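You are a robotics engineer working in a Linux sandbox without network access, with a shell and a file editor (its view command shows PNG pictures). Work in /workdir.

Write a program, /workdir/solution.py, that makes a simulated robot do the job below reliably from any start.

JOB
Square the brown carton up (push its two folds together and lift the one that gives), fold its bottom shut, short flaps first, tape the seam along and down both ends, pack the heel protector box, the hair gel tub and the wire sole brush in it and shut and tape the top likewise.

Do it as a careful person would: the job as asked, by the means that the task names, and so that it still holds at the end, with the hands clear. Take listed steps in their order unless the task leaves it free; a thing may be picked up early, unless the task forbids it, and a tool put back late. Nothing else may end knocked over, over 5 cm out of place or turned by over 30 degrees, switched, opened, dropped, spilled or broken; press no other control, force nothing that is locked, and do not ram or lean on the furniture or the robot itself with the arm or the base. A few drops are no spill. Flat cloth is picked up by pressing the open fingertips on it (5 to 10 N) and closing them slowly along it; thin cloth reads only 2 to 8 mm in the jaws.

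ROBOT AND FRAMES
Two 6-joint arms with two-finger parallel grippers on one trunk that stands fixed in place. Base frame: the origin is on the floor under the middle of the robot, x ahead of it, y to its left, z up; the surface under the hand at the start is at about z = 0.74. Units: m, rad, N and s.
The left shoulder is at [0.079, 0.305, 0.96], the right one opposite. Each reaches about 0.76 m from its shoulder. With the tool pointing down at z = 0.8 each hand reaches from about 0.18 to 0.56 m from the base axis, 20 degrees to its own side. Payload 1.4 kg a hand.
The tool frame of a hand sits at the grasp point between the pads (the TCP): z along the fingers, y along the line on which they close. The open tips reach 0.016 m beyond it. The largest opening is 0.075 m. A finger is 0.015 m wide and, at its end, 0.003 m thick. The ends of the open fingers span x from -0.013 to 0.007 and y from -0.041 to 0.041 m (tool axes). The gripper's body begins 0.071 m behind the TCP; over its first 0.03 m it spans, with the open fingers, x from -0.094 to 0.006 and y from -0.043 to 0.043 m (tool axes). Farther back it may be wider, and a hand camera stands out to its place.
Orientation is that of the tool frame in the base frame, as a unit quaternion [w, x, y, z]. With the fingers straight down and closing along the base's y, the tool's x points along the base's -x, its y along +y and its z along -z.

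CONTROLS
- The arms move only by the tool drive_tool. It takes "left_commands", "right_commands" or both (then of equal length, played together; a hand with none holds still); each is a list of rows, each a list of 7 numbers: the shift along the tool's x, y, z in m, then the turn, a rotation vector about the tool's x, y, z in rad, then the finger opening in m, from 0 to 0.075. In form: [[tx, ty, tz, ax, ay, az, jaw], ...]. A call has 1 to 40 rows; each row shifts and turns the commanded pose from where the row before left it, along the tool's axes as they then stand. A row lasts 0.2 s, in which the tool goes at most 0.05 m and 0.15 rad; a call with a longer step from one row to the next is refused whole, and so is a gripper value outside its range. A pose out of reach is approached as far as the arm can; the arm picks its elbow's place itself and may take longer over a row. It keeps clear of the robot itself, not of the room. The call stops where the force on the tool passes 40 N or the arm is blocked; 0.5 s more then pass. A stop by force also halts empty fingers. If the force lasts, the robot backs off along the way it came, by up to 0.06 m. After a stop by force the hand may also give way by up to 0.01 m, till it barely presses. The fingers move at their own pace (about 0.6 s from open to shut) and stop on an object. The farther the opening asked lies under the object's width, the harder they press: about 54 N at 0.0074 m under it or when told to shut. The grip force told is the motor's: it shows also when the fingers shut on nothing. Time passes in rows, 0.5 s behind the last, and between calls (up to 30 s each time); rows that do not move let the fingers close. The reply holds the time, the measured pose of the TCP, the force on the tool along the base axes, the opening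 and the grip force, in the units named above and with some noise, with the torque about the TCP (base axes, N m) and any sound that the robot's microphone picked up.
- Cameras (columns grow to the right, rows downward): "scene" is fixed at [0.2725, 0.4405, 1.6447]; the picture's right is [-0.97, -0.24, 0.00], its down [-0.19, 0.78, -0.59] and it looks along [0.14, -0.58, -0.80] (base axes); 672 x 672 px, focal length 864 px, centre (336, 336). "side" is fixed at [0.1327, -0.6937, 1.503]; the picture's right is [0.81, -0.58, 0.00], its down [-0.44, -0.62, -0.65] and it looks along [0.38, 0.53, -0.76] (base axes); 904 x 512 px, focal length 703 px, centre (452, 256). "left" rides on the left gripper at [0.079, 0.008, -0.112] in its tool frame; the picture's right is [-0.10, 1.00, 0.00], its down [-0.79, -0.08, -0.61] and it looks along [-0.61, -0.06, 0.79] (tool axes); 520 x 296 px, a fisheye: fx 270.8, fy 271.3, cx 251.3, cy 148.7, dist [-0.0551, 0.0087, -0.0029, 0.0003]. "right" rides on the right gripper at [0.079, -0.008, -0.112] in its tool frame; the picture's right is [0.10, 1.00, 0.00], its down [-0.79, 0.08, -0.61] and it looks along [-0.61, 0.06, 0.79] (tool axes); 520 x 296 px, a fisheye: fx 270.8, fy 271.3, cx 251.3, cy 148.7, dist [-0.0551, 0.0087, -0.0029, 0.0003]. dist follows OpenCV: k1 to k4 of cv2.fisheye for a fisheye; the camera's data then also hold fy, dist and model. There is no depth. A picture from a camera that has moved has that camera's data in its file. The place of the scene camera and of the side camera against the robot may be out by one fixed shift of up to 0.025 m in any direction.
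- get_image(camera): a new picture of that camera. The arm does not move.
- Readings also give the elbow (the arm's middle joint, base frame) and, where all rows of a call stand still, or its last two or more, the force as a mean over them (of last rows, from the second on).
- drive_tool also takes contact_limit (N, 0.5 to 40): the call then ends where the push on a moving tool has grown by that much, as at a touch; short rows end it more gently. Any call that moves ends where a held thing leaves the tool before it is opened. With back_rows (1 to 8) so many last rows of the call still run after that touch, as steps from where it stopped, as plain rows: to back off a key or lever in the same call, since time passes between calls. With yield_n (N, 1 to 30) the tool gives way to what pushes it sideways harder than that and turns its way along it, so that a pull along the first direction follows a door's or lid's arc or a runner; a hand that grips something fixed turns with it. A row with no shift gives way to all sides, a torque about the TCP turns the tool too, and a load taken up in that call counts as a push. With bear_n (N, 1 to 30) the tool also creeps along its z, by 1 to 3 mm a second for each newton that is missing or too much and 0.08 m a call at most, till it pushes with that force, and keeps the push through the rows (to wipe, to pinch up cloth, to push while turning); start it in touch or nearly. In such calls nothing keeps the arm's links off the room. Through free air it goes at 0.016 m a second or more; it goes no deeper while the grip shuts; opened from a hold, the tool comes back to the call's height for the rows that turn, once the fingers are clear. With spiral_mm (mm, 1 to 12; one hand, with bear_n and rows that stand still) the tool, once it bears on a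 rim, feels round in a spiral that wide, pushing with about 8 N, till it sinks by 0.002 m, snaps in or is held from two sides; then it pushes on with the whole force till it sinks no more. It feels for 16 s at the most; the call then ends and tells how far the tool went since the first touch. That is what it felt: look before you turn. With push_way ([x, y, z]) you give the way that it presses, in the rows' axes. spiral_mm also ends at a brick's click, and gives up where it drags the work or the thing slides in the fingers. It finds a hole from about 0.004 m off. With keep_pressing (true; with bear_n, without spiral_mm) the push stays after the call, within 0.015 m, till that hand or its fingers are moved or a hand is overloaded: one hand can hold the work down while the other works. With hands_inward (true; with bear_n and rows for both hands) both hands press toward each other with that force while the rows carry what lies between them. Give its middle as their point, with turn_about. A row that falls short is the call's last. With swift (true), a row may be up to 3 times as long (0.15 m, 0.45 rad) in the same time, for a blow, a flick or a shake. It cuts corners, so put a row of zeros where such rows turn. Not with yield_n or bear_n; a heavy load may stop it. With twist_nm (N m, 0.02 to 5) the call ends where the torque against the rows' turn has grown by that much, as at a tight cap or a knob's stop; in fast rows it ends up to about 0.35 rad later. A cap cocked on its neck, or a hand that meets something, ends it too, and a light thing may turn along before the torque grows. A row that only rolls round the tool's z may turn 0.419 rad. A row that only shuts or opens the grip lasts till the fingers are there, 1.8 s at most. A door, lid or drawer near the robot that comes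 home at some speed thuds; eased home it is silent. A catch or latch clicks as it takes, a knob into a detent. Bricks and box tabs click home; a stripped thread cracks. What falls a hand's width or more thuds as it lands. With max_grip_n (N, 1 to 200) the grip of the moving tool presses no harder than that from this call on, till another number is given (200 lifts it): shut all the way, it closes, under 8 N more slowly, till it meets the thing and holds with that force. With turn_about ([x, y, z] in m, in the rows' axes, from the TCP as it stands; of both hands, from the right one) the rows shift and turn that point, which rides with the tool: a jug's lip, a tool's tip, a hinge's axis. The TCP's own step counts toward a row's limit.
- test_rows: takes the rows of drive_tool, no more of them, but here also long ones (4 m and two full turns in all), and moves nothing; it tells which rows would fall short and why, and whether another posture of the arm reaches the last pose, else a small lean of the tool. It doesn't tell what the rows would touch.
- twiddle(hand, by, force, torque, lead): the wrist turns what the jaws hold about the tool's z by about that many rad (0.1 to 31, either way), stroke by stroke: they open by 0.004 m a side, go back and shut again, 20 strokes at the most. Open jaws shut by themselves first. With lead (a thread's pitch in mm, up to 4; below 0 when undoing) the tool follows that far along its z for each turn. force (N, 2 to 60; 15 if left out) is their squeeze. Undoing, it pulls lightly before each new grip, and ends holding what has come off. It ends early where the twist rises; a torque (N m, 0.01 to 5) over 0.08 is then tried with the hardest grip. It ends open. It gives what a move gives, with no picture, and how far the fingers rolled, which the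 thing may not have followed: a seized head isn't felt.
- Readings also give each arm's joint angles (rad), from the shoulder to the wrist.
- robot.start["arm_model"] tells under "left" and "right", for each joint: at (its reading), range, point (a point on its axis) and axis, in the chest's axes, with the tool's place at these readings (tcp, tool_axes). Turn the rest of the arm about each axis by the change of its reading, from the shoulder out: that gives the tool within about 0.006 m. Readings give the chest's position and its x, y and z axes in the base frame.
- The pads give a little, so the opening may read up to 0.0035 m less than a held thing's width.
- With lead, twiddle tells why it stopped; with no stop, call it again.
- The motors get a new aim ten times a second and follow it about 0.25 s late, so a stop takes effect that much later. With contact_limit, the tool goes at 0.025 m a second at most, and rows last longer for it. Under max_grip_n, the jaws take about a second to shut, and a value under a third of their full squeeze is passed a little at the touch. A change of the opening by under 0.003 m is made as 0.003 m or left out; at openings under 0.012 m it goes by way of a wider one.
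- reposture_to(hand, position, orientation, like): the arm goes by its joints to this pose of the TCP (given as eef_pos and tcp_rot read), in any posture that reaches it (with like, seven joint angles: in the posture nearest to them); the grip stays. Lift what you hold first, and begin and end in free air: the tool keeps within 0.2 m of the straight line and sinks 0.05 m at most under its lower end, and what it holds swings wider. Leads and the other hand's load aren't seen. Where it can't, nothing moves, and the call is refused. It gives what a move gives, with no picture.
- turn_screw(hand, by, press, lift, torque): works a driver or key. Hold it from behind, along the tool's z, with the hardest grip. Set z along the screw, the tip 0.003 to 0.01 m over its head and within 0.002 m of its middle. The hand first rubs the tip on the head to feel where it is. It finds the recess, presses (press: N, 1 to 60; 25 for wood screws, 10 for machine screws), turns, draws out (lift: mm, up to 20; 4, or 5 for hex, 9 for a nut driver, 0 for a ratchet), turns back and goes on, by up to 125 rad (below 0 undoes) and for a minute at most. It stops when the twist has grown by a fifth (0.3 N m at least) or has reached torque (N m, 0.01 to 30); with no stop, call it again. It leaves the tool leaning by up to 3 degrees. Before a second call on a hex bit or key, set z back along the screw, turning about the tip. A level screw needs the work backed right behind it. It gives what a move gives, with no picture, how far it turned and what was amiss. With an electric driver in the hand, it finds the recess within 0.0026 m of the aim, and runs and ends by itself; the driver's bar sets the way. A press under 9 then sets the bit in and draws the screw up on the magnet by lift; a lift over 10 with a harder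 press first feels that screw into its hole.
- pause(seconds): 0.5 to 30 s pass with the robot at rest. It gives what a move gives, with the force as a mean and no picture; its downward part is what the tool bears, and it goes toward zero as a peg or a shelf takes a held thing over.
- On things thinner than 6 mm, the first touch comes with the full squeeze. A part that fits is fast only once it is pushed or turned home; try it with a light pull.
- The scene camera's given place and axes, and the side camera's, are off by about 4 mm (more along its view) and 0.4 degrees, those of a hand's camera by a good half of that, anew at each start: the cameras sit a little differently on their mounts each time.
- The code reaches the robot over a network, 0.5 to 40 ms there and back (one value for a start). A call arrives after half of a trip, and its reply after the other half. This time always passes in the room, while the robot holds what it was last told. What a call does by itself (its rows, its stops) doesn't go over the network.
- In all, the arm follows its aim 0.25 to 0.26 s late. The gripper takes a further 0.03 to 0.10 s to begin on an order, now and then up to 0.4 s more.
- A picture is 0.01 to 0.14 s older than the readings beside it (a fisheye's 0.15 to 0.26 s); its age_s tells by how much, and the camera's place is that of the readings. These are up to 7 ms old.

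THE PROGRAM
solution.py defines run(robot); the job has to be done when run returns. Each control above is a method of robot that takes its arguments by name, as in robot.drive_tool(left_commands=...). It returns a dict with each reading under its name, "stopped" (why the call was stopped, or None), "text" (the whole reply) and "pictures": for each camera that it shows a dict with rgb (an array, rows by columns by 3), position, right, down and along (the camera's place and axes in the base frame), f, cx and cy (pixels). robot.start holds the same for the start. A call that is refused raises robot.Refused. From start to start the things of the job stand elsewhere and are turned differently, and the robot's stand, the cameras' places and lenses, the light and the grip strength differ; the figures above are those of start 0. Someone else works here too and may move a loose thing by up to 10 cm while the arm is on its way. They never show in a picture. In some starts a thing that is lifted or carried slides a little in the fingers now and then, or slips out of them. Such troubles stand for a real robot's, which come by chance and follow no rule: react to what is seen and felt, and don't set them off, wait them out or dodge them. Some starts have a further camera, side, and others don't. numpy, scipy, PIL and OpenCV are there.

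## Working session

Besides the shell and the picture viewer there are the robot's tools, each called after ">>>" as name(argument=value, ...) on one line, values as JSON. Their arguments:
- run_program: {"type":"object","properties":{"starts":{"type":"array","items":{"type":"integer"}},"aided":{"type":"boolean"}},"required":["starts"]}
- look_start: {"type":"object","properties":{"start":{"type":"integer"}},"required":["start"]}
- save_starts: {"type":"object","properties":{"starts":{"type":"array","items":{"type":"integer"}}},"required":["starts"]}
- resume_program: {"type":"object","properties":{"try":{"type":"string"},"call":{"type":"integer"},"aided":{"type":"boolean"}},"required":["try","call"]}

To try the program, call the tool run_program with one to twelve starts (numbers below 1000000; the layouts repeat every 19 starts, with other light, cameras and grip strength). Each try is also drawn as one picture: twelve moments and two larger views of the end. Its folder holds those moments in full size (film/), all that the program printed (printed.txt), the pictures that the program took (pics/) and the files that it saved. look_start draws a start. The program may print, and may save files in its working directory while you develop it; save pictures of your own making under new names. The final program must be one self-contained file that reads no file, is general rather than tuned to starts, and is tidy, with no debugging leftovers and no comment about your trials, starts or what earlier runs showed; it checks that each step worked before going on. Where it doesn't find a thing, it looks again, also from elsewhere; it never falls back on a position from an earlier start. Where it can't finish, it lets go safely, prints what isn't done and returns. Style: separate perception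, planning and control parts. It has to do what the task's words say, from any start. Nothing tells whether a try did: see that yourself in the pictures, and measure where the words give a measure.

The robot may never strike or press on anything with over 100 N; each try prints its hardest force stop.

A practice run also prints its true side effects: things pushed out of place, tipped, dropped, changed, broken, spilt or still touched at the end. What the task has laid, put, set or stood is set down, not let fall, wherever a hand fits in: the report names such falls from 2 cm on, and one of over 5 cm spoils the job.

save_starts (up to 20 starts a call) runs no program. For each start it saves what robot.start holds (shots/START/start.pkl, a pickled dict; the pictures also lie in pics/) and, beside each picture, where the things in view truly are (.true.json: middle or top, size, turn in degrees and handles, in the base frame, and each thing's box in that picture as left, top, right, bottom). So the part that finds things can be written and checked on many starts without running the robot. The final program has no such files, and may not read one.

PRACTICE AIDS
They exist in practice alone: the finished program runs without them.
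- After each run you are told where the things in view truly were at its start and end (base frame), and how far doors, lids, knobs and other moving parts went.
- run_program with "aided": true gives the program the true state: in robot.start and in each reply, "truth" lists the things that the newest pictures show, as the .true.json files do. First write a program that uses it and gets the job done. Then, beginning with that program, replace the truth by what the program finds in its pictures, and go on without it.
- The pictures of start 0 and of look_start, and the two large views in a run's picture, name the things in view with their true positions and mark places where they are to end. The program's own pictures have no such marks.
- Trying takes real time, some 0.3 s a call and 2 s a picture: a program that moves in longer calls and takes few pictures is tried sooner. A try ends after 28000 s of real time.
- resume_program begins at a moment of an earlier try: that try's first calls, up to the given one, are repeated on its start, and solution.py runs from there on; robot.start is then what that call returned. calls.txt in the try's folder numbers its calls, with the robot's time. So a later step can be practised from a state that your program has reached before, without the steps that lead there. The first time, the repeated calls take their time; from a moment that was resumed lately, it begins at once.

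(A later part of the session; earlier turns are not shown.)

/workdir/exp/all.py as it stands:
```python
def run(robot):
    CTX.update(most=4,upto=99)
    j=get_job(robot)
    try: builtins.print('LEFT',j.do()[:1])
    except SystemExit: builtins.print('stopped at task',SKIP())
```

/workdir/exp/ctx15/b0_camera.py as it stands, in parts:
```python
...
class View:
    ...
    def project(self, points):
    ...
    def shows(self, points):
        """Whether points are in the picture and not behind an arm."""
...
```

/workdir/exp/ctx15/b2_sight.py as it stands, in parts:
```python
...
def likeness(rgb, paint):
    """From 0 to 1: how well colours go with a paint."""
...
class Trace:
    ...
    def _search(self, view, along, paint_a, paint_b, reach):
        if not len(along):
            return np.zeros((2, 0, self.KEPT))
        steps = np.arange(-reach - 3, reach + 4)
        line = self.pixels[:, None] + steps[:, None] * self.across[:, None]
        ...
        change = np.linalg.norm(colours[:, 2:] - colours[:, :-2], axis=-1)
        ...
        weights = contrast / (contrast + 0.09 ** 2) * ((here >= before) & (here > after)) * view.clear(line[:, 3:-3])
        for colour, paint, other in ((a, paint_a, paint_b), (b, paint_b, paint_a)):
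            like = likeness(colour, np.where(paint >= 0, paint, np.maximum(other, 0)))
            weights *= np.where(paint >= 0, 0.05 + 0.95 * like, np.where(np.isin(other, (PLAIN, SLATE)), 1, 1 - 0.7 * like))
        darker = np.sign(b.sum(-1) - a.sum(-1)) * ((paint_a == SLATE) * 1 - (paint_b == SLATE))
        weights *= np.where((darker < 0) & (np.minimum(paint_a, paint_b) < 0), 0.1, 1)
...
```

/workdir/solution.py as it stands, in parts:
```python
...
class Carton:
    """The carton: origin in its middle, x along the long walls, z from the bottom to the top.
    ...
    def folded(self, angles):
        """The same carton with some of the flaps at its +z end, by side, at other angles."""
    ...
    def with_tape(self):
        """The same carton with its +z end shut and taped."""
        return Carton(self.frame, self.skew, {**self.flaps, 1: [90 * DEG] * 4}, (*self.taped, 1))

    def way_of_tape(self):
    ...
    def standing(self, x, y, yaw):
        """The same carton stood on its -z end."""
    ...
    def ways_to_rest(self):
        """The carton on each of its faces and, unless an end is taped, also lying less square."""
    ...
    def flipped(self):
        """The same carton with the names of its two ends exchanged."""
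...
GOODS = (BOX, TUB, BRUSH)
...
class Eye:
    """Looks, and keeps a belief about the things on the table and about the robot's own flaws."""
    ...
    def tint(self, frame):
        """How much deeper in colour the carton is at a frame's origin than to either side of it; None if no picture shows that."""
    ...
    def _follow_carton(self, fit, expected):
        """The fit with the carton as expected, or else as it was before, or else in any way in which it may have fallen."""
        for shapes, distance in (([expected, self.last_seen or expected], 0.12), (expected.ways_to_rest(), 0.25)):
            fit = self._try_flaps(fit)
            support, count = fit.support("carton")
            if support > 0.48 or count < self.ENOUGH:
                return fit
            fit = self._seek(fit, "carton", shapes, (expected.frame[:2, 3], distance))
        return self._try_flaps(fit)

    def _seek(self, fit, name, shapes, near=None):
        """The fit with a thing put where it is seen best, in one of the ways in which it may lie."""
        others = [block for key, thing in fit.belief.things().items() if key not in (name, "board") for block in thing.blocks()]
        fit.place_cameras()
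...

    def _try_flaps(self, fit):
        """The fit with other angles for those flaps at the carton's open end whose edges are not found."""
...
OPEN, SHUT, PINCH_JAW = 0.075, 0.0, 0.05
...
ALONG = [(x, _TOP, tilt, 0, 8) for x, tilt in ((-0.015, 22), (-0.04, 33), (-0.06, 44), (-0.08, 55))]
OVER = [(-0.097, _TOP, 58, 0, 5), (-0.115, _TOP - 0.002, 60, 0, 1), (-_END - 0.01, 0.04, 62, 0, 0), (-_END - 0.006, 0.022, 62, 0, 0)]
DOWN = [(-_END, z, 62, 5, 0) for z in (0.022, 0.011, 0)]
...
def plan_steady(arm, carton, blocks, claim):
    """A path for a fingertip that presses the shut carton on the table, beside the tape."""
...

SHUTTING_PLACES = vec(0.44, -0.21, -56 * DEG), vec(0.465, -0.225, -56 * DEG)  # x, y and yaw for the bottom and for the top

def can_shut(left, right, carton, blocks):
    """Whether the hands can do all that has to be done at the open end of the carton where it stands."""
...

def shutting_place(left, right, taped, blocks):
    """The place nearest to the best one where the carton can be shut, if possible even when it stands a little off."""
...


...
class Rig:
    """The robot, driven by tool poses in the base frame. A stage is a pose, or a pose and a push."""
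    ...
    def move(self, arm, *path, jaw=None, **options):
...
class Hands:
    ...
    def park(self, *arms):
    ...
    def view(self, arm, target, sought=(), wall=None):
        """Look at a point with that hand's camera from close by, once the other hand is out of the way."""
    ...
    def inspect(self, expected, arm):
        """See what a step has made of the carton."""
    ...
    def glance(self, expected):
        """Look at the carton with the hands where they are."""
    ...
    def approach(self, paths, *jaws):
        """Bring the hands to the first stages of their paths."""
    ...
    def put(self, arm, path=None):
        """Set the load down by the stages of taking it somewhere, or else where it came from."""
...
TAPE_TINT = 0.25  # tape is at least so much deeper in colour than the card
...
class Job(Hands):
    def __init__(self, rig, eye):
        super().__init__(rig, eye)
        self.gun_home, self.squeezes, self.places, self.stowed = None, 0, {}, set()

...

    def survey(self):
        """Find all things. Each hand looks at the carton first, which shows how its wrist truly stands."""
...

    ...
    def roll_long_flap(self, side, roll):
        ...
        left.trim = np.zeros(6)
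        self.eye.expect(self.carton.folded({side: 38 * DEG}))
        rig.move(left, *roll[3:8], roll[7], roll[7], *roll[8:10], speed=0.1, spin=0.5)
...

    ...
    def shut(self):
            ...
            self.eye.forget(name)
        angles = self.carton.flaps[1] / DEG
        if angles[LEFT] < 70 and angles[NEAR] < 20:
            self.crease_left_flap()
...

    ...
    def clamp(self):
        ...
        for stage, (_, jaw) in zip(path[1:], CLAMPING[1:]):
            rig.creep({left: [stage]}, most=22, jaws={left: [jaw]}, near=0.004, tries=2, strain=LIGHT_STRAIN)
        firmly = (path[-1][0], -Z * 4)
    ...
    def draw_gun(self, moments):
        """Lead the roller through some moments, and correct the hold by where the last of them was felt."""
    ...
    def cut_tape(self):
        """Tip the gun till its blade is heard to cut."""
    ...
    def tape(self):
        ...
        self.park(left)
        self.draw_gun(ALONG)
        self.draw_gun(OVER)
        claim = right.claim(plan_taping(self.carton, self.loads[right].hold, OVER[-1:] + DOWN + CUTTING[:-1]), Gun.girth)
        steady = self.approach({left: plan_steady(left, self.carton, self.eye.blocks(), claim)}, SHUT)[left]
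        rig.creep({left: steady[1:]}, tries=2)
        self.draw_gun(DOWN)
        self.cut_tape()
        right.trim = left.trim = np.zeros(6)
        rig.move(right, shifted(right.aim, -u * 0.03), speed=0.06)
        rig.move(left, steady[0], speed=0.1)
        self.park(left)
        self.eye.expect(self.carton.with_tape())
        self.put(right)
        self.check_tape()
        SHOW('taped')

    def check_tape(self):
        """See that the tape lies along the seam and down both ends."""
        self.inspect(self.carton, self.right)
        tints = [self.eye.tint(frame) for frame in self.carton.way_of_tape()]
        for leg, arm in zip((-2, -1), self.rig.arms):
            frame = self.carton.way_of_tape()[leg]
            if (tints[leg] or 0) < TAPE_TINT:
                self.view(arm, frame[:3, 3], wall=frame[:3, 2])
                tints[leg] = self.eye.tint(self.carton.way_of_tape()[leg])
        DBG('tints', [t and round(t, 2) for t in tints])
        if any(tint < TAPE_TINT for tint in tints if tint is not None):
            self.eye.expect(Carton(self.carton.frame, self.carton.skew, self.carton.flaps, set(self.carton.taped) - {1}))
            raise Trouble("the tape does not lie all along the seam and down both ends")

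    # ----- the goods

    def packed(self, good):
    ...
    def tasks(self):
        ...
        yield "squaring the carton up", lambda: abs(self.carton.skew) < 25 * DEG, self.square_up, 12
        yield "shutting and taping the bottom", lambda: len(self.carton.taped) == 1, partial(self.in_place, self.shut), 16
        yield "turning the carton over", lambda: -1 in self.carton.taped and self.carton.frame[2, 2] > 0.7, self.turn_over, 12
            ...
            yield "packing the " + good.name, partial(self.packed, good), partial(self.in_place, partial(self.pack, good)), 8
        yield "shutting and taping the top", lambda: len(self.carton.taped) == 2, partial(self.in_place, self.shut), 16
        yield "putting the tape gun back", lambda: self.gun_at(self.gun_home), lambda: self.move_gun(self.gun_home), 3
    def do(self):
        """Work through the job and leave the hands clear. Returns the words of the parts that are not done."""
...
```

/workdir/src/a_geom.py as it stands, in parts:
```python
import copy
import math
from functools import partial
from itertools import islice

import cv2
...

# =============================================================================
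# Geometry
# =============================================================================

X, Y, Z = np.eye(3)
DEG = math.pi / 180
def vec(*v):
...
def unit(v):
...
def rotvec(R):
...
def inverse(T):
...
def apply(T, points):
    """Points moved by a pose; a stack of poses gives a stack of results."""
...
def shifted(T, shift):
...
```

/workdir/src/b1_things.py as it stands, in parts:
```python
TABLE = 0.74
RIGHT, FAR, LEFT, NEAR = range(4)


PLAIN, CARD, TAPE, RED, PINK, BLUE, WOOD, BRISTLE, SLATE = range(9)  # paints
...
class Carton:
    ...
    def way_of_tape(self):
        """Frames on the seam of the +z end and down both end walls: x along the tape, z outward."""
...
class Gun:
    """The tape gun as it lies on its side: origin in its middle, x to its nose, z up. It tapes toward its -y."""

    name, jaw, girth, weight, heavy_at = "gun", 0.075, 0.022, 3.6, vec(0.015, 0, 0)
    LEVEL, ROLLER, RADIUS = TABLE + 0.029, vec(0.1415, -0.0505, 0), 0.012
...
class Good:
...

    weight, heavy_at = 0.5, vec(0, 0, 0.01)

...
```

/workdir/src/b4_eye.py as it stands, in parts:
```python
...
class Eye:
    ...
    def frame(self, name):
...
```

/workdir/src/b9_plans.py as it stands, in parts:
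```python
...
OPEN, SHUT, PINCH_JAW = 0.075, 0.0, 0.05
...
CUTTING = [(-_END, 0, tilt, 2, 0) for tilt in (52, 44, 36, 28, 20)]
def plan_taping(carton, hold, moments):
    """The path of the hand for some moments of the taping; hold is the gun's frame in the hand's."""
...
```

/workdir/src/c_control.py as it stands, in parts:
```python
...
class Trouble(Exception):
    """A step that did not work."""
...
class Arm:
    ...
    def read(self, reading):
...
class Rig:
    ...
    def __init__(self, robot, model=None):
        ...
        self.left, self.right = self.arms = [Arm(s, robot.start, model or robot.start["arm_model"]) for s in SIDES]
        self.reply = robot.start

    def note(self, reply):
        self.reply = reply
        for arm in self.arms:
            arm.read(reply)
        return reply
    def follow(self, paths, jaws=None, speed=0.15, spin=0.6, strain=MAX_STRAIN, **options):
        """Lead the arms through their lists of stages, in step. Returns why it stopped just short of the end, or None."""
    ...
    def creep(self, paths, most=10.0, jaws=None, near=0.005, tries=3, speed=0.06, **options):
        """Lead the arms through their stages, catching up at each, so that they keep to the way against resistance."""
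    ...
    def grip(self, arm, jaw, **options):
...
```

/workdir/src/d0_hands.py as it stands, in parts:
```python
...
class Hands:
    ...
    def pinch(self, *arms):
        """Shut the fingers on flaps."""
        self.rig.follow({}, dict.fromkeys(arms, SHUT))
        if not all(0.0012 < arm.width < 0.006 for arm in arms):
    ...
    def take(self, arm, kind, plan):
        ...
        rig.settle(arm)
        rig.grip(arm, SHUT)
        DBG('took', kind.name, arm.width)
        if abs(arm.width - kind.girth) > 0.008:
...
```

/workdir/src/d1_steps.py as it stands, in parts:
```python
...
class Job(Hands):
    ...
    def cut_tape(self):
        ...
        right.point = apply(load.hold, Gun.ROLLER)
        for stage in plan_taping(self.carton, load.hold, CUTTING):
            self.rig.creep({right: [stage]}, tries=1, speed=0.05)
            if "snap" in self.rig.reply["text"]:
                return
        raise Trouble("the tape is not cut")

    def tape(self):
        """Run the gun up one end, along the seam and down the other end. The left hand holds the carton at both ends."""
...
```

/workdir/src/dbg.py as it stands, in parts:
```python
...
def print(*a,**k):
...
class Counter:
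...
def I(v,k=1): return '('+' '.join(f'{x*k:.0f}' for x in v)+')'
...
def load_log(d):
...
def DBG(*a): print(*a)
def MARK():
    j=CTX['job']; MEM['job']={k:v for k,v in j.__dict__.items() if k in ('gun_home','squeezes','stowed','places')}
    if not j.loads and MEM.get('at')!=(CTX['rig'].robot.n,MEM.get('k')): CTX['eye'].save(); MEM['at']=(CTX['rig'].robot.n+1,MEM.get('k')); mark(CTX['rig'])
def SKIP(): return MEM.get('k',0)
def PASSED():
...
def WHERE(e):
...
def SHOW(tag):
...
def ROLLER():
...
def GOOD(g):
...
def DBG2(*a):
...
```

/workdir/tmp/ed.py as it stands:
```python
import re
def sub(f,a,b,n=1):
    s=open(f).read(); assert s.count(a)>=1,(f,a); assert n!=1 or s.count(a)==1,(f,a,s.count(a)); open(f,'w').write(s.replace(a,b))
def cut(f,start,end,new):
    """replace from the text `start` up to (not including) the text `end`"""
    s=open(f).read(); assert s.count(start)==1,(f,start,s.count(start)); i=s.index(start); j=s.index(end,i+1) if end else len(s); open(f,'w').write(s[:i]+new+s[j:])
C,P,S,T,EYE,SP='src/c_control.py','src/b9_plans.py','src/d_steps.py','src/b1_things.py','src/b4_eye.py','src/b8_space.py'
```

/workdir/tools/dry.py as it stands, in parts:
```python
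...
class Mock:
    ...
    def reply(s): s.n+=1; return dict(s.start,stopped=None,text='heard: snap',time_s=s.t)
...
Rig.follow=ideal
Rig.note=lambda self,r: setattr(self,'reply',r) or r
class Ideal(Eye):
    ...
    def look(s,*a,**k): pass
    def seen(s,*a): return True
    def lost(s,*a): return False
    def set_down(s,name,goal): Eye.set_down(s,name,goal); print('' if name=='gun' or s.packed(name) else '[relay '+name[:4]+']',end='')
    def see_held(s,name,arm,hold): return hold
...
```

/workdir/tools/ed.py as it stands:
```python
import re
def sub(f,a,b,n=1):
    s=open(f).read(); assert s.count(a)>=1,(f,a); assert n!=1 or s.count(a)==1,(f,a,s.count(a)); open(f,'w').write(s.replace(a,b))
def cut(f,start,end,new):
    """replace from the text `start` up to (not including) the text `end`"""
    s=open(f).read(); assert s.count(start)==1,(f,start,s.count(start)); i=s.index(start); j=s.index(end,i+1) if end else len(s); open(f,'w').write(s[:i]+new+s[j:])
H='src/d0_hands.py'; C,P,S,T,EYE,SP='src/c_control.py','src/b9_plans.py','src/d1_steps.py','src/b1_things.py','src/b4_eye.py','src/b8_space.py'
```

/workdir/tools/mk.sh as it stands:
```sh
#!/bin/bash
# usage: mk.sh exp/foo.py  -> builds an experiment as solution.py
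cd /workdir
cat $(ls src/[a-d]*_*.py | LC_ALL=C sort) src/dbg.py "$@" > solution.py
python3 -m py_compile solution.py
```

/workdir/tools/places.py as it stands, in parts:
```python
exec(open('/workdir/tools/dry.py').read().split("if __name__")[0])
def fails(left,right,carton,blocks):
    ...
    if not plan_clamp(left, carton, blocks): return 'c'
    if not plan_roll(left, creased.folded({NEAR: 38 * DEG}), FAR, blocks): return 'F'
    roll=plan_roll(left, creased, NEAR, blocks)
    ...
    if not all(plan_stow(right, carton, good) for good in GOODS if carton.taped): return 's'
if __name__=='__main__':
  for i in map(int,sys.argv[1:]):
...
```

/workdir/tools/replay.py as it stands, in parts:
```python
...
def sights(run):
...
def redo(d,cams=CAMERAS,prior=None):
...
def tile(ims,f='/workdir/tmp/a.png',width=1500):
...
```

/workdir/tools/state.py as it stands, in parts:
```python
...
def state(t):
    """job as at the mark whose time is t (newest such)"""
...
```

View /workdir/runs/096_start7/film.png

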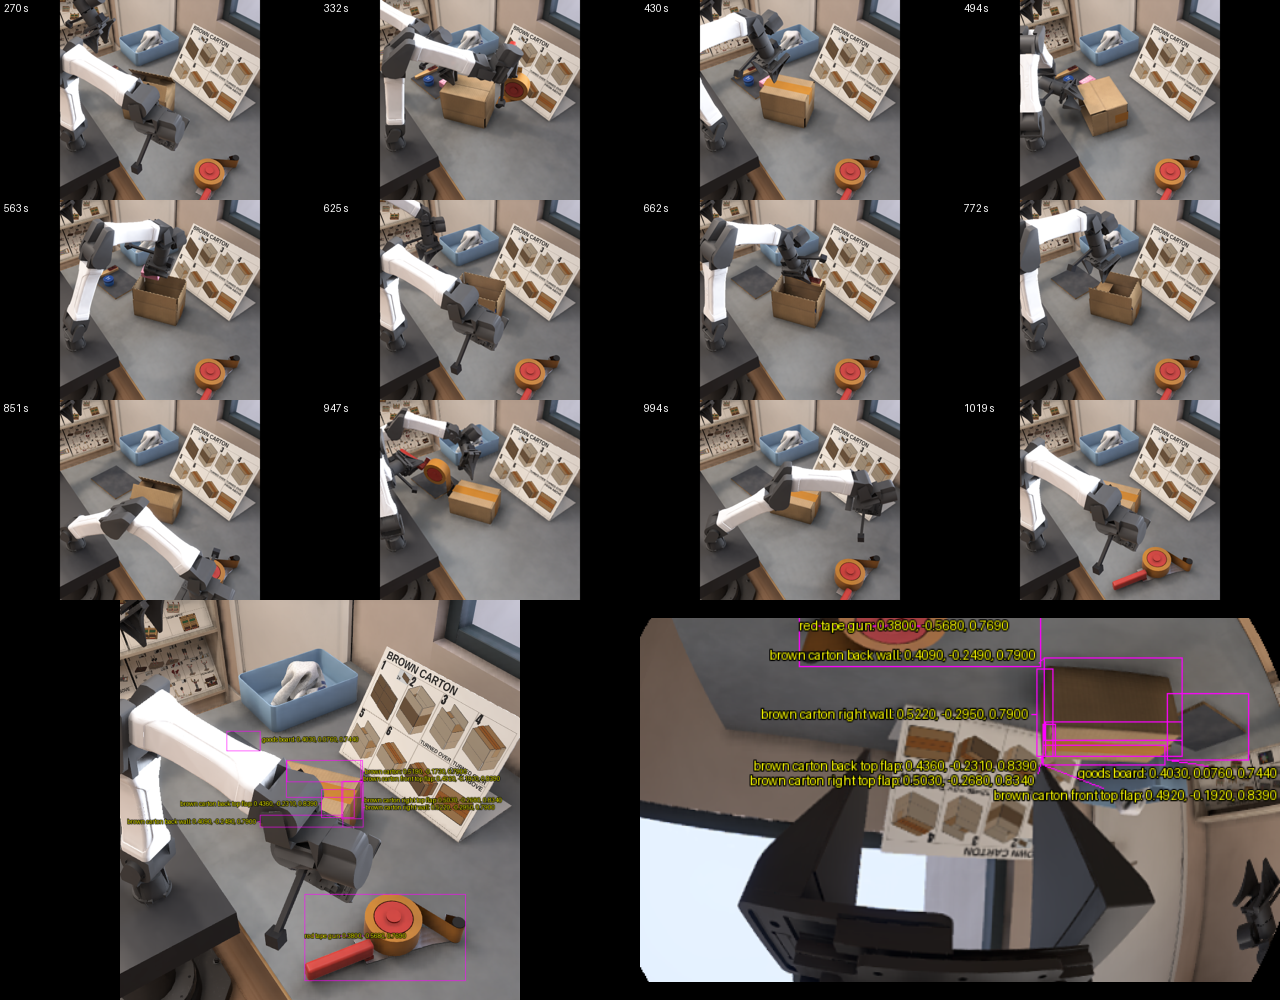

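```bash
cd /workdir && sed -i "s/^if __name__=='__main__':/    return '.'\nif __name__=='__main__':/" tools/places.py && (nohup python3 tools/places.py 0 26 33 40 21 28 35 45 52 59 > tmp/o1 2>&1 &) ; cat > tools/tapelog.py <<'E'
"""roller, tilt and sounds during the taping: tapelog.py RUN [from to]"""
exec(open('/workdir/tools/replay.py').read().split("if __name__")[0])
run=sys.argv[1]; L=load_log('runs/'+run); SS=sights(run); t0,t1=(map(float,sys.argv[2:4]) if len(sys.argv)>2 else (0,1e9))
for d in SS:
    if d['held']=='gun' and t0<d['t']<t1:
        eye=redo(d); hold=inverse(d['tools']['right'])@eye.frame('gun'); c=eye.carton; print('hold',I((hold@Gun.TAPING[0])[:3,3],1000),I(rotvec((hold@Gun.TAPING[0])[:3,:3])/DEG)); out=[]
        for l in L:
            if d['t']<l['t']<d['t']+110:
                g=inverse(c.frame)@l['right']['pose']@hold; a=inverse(c.frame)@l['right']['aim']@hold; p=apply(g,Gun.ROLLER); txt=l['right']['text']
                if p[0]<float(os.environ.get('X',-0.07)) and np.linalg.norm(p)<0.15:
                    tilt=lambda g: math.atan2(g[0,0],-g[2,0])/DEG
                    s=f"{I(p,1000)}{tilt(g):.0f}/{tilt(a):.0f}"+('SNAP' if 'snap' in txt else '')
                    if not out or out[-1]!=s: out.append(s)
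        print(' '.join(out))
E
python3 tools/tapelog.py 096_start7; python3 tools/replay.py 096_start7 740 -c; cp tmp/a.png tmp/b.png; cat > tmp/v2.py <<'E'
exec(open('/workdir/tools/replay.py').read().split("if __name__")[0])
L=sights('096_start7'); ims=[]
for d in L:
    if 975<d['t']<996:
        eye=redo(d); c=eye.carton
        for v in eye.fit.views:
            f=c.way_of_tape()[-2]
            if unit(v.place-f[:3,3])@f[:3,2]>0.2 and v.shows(f[None,:3,3])[0]:
                p=v.project(f[:3,3]).astype(int); im=v.rgb[max(0,p[1]-50):p[1]+50,max(0,p[0]-60):p[0]+60,::-1].astype(np.uint8); ims.append(cv2.resize(im,None,fx=3,fy=3,interpolation=cv2.INTER_CUBIC))
tile([cv2.imread('tmp/b.png')]+ims[:4])
E
python3 tmp/v2.py
```

```text
hold (-5 -0 -1) (-0 -0 -1)
(-78 -1 60)55/55 (-92 -0 61)59/58 (-117 0 51)60/60 (-118 3 52)59/60 (-120 -1 34)62/62 (-118 1 20)62/62 (-118 0 20)63/62 (-110 -3 20)63/62 (-110 -0 8)63/62 (-109 -0 -3)62/62 (-110 1 -7)52/52 (-109 -1 -9)45/44 (-112 -2 -7)36/36SNAP (-140 -5 -9)37/36 (-141 -4 -9)37/36
hold (-1 -0 -1) (-1 0 -0)
(-77 -2 58)56/56 (-93 -2 59)59/59 (-115 1 52)59/61 (-125 1 27)62/63 (-124 1 33)62/63 (-121 2 20)62/63 (-121 2 19)62/63 (-115 0 19)62/63 (-115 1 5)62/63 (-115 1 -7)63/63SNAP (-115 -2 -5)53/53 (-115 0 -5)45/45 (-118 1 -5)36/37SNAP (-147 -5 -11)37/37
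740 view  board(0 0 0)0[0.68 94] gun(2 -1 0)0[0.61 375] C(1 -1 0)0 sk0 (-1 -1 -29 0)[0.63 667] 1.4s
```

View /workdir/tmp/a.png

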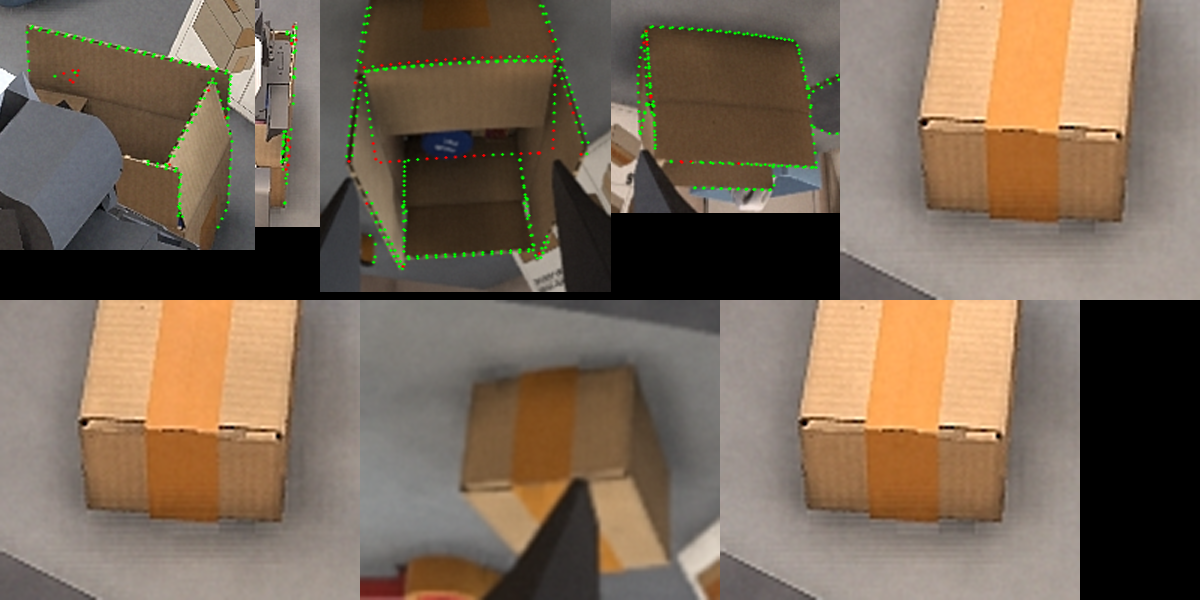

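```bash
cd /workdir && python3 tools/replay.py 096_start7 | grep " C(" | cut -c1-110 > tmp/before; cat > tmp/e.py <<'E'
exec(open('tools/ed.py').read())
cut('src/b2_sight.py','''        for colour, paint, other in ((a, paint_a''','''        darker = ''','''        likes = []
        for colour, paint, other in ((a, paint_a, paint_b), (b, paint_b, paint_a)):
            like = likeness(colour, np.where(paint >= 0, paint, np.maximum(other, 0)))
            likes.append(np.where(paint >= 0, 0.05 + 0.95 * like, np.where(np.isin(other, (PLAIN, SLATE)), 1, 1 - 0.7 * like)))
        shade = 0.8 * ((paint_a == CARD) & (paint_b == CARD))  # behind an edge of the carton it may be too dark for any colour
        weights *= np.maximum(*likes) * np.maximum(np.minimum(*likes), shade)
''')
sub(C,'''        self.reply = robot.start
''','''        self.reply, self.sound = robot.start, None
''')
sub(C,'''    def note(self, reply):
        self.reply = reply
''','''    def note(self, reply):
        """Take in a reply: the readings, and the last sound so far."""
        self.reply, self.sound = reply, [self.sound, *re.findall(r"heard:.*?(\\w+)$", reply["text"], re.M)][-1]
''')
sub('src/a_geom.py',"import math\n","import math\nimport re\n")
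cut(S,'''        for stage in plan_taping(self.carton, load.hold, CUTTING):''','''    def tape(self):''','''        for stage in plan_taping(self.carton, load.hold, CUTTING):
            if self.rig.sound != "snap":
                self.rig.creep({right: [stage]}, tries=1, speed=0.05)
        if self.rig.sound != "snap":
            raise Trouble("the tape is not cut")

''')
sub(T,'''name, jaw, girth, weight, heavy_at = "gun", 0.075, 0.022, 3.6, vec(0.015, 0, 0)''','''name, jaw, girth, squeeze, weight, heavy_at = "gun", 0.075, 0.022, FULL_GRIP, 3.6, vec(0.015, 0, 0)''')
sub(T,'''    weight, heavy_at = 0.5, vec(0, 0, 0.01)''','''    squeeze, weight, heavy_at = 12, 0.5, vec(0, 0, 0.01)''')
sub(T,'''RIGHT, FAR, LEFT, NEAR = range(4)

''','''RIGHT, FAR, LEFT, NEAR = range(4)
FULL_GRIP = 200''')
sub(H,"        rig.grip(arm, SHUT)\n","        rig.grip(arm, SHUT, max_grip_n=kind.squeeze)\n")
sub(H,"self.rig.follow({}, dict.fromkeys(arms, SHUT))","self.rig.follow({}, dict.fromkeys(arms, SHUT), max_grip_n=FULL_GRIP)")
E
python3 tmp/e.py; python3 tools/replay.py 096_start7 | grep " C(" | cut -c1-110 > tmp/after; cat tmp/before; echo; cat tmp/after; python3 - <<'E'
exec(open('/workdir/tools/state.py').read())
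L=load_log('runs/096_start7'); import collections
print(collections.Counter(l for x in L for l in x['right']['text'].split('\n') if 'heard' in l))
print([(l['t'],l['left']['text'].split('left_gripper_force')[1][:7],l['left']['w']) for l in L if 'crack' in l['right']['text']])
print(max(float(l['right']['text'].split('right_gripper_force:')[1].split()[0]) for l in L))
E
cat tmp/o1
```

```text
285 reach  C(0 1 1)0 sk1 (19 0 0 0)[0.65 635] 0.9s
297 reach  C(0 -1 1)0 sk1 (20 0 0 -1)[0.59 678] 0.7s
310 clamp  C(-2 -1 2)1 sk0 (2 0 -7 2)[0.46 753] 23.7s
332 see_held  C(-1 -1 1)1 sk0 (2 3 -7 2)[0.48 761] gun(1 -1 -1)-29[0.58 280] 29.3s
599 see_held  C(-5 -3 1)0 sk0 (-1 -1 -1 -1)[0.67 939] 0.3s
740 view  C(1 -1 0)0 sk0 (-1 -1 -29 0)[0.63 667] 1.2s
784 fold_right_flap  C(0 -1 0)0 sk0 (0 -1 58 -1)[0.65 727] 1.3s
838 view  C(1 -1 -1)0 sk1 (-1 -1 -20 -1)[0.57 712] 2.4s
875 clamp  C(-1 0 1)2 sk2 (0 -1 -1 8)[0.43 779] 14.1s
894 see_held  C(0 -1 1)2 sk1 (-1 -1 -1 8)[0.46 766] gun(1 -2 -1)22[0.54 269] 21.1s

285 reach  C(0 1 1)0 sk1 (18 0 0 0)[0.66 636] 1.2s
297 reach  C(0 -1 1)0 sk1 (20 0 0 -1)[0.60 725] 1.1s
332 see_held  C(-1 -1 1)1 sk0 (2 1 -7 2)[0.48 762] gun(1 -1 -1)-39[0.58 280] 28.6s
599 see_held  C(-5 -3 1)0 sk0 (-1 -1 -1 -1)[0.67 938] 0.4s
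784 fold_right_flap  C(0 -1 0)0 sk0 (0 -1 57 -1)[0.66 701] 1.3s
875 clamp  C(-1 0 2)2 sk1 (1 13 0 9)[0.43 705] 16.1s
894 see_held  C(0 -1 1)2 sk1 (-1 -1 -1 8)[0.46 764] gun(0 -2 -1)25[0.55 268] 21.0s
Counter({'heard: rip': 26, 'heard: snap': 2, 'heard: crack': 1, 'heard: snap, rip': 1})
[(527.5, ': 49.2\n', 0.0441)]
55.7
0 0 .... ...L ..LL | .... .... ...L | F... .... .... | FFFF .... ....
1 0 ...L ..LL .LLL | ...L ...L .LLL | .... ...L ..LL | F... .... ...L
0 26 F... .... .... | F... .... .... | .... .... .... | FF.. .... ....
1 26 FF.. F... .... | F... F... .... | F... .... .... | FF.s ...s ...s
0 33 LLLL LLLL LLLL | LL.. LL.L LLLL | .... .... ...L | FF.. .... ....
1 33 LLLL LLLL LLLL | ..LL LLLL LLLL | .... ..LL .LLL | ...s ...s ..LL
0 40 .... ...L ..LL | .... ...L ..LL | .... .... ...L | FFFF .... ....
1 40 ...L ..LL LLLL | ...L ..LL .LLL | .... ...L ..LL | .... .... ...L
```

```bash
cd /workdir && cat > tmp/e.py <<'E'
exec(open('tools/ed.py').read())
sub(T,'''        return Carton(self.frame, self.skew, {**self.flaps, 1: [90 * DEG] * 4}, (*self.taped, 1))
''','''        return Carton(self.frame, self.skew, {**self.flaps, 1: [90 * DEG] * 4}, {*self.taped, 1})

    def without_tape(self):
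        """The same carton with the long flaps of its +z end sprung up."""
        return Carton(self.frame, self.skew, self.flaps, set(self.taped) - {1}).folded(dict.fromkeys((NEAR, FAR), SPRUNG))
''')
sub(T,"FULL_GRIP = 200","SPRUNG = 38 * DEG  # where a long flap rests once it has been folded\nFULL_GRIP = 200")
sub(P,"{NEAR: 38 * DEG}","{NEAR: SPRUNG}")
sub(S,"{side: 38 * DEG}","{side: SPRUNG}")
sub(P,"vec(0.465, -0.225, -56 * DEG)","vec(0.47, -0.22, -55 * DEG)")
cut(P,'def shutting_place','''

# =============================================================================
# Planning: taking''','''def shutting_place(left, right, sealed, blocks):
    """The place nearest to the best one where the carton can be shut once so many of its ends are sealed."""
    carton, best = Carton(np.eye(4)), SHUTTING_PLACES[sealed]
    carton = carton.with_tape().flipped() if sealed else carton
    changes = [vec(x, y, yaw * DEG) for x in (0, 0.015, -0.015, 0.03) for y in (0, -0.02, 0.02) for yaw in (0, 5, -5)]
    places = [best + change for change in sorted(changes, key=lambda change: np.linalg.norm(change * (1, 1, 0.2)))]
    return next((place for place in places if can_shut(left, right, carton.standing(*place), blocks)), best)
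''')
sub('src/a_geom.py',"from itertools import islice\n","")
cut(S,'''        self.gun_home, self.squeezes''','''    def survey(self):''','''        self.gun_home, self.squeezes, self.sealed, self.places, self.stowed = None, 0, 0, {}, set()

    @property
    def place(self):
        """Where the open end of the carton is worked on."""
        if self.sealed not in self.places:
            blocks = self.eye.blocks(but=[good.name for good in GOODS if self.sealed])
            self.places[self.sealed] = shutting_place(self.left, self.right, self.sealed, blocks)
            DBG('place', I(self.places[self.sealed] * (1000, 1000, 1 / DEG)))
        return self.places[self.sealed]

''')
sub(S,'''        angles = self.carton.flaps[1] / DEG
''','''        if 1 in self.carton.taped and self.tape_is_on():
            self.sealed += 1
            return
        angles = self.carton.flaps[1] / DEG
''')
sub(S,'''            rig.creep({left: [stage]}, most=22, jaws={left: [jaw]}, near''','''            rig.creep({left: [stage]}, most=22, jaws={left: [OPEN if 1 in self.carton.taped else jaw]}, near''')
cut(S,'''        self.draw_gun(ALONG)
''','''    # ----- the goods''','''        self.draw_gun(ALONG)
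        self.glance(self.carton.with_tape())
        self.draw_gun(OVER)
        claim = right.claim(plan_taping(self.carton, self.loads[right].hold, OVER[-1:] + DOWN + CUTTING[:-1]), Gun.girth)
        steady = self.approach({left: plan_steady(left, self.carton, self.eye.blocks(), claim)}, SHUT)[left]
        rig.creep({left: steady[1:]}, tries=2)
        self.draw_gun(DOWN)
        self.cut_tape()
        right.trim = left.trim = np.zeros(6)
        rig.move(right, shifted(right.aim, -u * 0.03), speed=0.06)
        rig.move(left, steady[0], speed=0.1)
        self.park(left)
        self.put(right)
        SHOW('taped')

    def tape_is_on(self):
        """Whether the tape is seen to lie along the seam and down both ends."""
        self.inspect(self.carton, self.right)
        tints = [self.eye.tint(frame) for frame in self.carton.way_of_tape()]
        if any(tint < TAPE_TINT for tint in tints[:3] if tint is not None):
            DBG('tints', tints)
            self.inspect(self.carton.without_tape(), self.left)
            return False
        for leg, arm in zip((-2, -1), self.rig.arms):
            frame = self.carton.way_of_tape()[leg]
            if (tints[leg] or 0) < TAPE_TINT:
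                self.view(arm, frame[:3, 3], wall=frame[:3, 2])
                tints[leg] = self.eye.tint(self.carton.way_of_tape()[leg])
        DBG('tints', [t and round(float(t), 2) for t in tints])
        return all(tint >= TAPE_TINT for tint in tints if tint is not None)

''')
sub(S,'lambda: len(self.carton.taped) == 1','lambda: self.sealed == 1')
sub(S,'lambda: len(self.carton.taped) == 2','lambda: self.sealed == 2')
sub('src/dbg.py',"'stowed','places')","'stowed','places','sealed')")
cut(EYE,'''        for shapes, distance in (([expected''','''    def _seek(self''','''        fit = self._try_flaps(fit)
        for shapes, distance in (([expected, self.last_seen or expected], 0.12), (expected.ways_to_rest(), 0.25)):
            support, count = fit.support("carton")
            if support > (0.4 if expected.shut else 0.48) or count < self.ENOUGH:
                break
            found = self._seek(fit, "carton", shapes, (expected.frame[:2, 3], distance))
            fit = fit if found is fit else self._try_flaps(found)
        return fit

''')
sub('tools/dry.py',"    def seen(s,*a): return True\n","    def seen(s,*a): return True\n    def tint(s,f): return 0.7\n")
sub('tools/dry.py',"Rig.note=lambda self,r: setattr(self,'reply',r) or r","Rig.note=lambda self,r: setattr(self,'reply',r) or setattr(self,'sound','snap') or r")
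E
python3 tmp/e.py
cat > src/e0_run.txt <<'E'


def run(robot):
    try:
        left_over = Job(rig := Rig(robot), Eye(rig)).do()
    except robot.Refused as refusal:
        left_over = ["the rest of the job, for the robot refused a call: %s" % refusal]
    print("Not done: " + "; ".join(left_over) if left_over else "The job is done.")
E
cat > tools/final.py <<'E'
"""builds the dev-free program: final.py [out]"""
import glob,re,sys,py_compile
s=''.join(open(f).read() for f in sorted(glob.glob('/workdir/src/[a-d]*_*.py')))+open('/workdir/src/e0_run.txt').read()
out=[]
for l in s.split('\n'):
    t=l.strip()
    if re.match(r'(if look: )?(DBG2?|SHOW|MARK|GOOD|WHERE|PASSED|ROLLER)\(',t) or t.startswith(('arm.note =','places[-1].rating')) or 'SKIP()' in t: continue
    out.append(l)
f=sys.argv[1] if len(sys.argv)>1 else '/workdir/solution.py'
open(f,'w').write('\n'.join(out)); py_compile.compile(f,doraise=True)
print(f,len(out),'lines; longest',max(map(len,out)))
E
python3 tools/final.py tmp/final.py; python3 -m pyflakes tmp/final.py 2>&1 | head; cat tmp/o1 | tail -12; python3 tools/dry.py 33 26 && tools/mk.sh exp/all.py
```

```text
tmp/final.py 2659 lines; longest 153
python3.13: No module named pyflakes
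0 0 .... ...L ..LL | .... .... ...L | F... .... .... | FFFF .... ....
1 0 ...L ..LL .LLL | ...L ...L .LLL | .... ...L ..LL | F... .... ...L
0 26 F... .... .... | F... .... .... | .... .... .... | FF.. .... ....
1 26 FF.. F... .... | F... F... .... | F... .... .... | FF.s ...s ...s
0 33 LLLL LLLL LLLL | LL.. LL.L LLLL | .... .... ...L | FF.. .... ....
1 33 LLLL LLLL LLLL | ..LL LLLL LLLL | .... ..LL .LLL | ...s ...s ..LL
0 40 .... ...L ..LL | .... ...L ..LL | .... .... ...L | FFFF .... ....
1 40 ...L ..LL LLLL | ...L ..LL .LLL | .... ...L ..LL | .... .... ...L
0 21 F... .... .... | F... .... .... | .... .... .... | FFF. .... ....
1 21 F... F... .... | F... F... .... | F... .... .... | FF.. .... ....
33 (0 -4 3) (-4 -2 2) [relay heel][relay wire][] 384 calls 654 s; cpu 26 
26 (5 3 -1) (-3 2 2) [relay heel][relay wire][] 384 calls 646 s; cpu 25 
```

```bash
cd /workdir && pkill -f places.py
```

```text
(no output)
```

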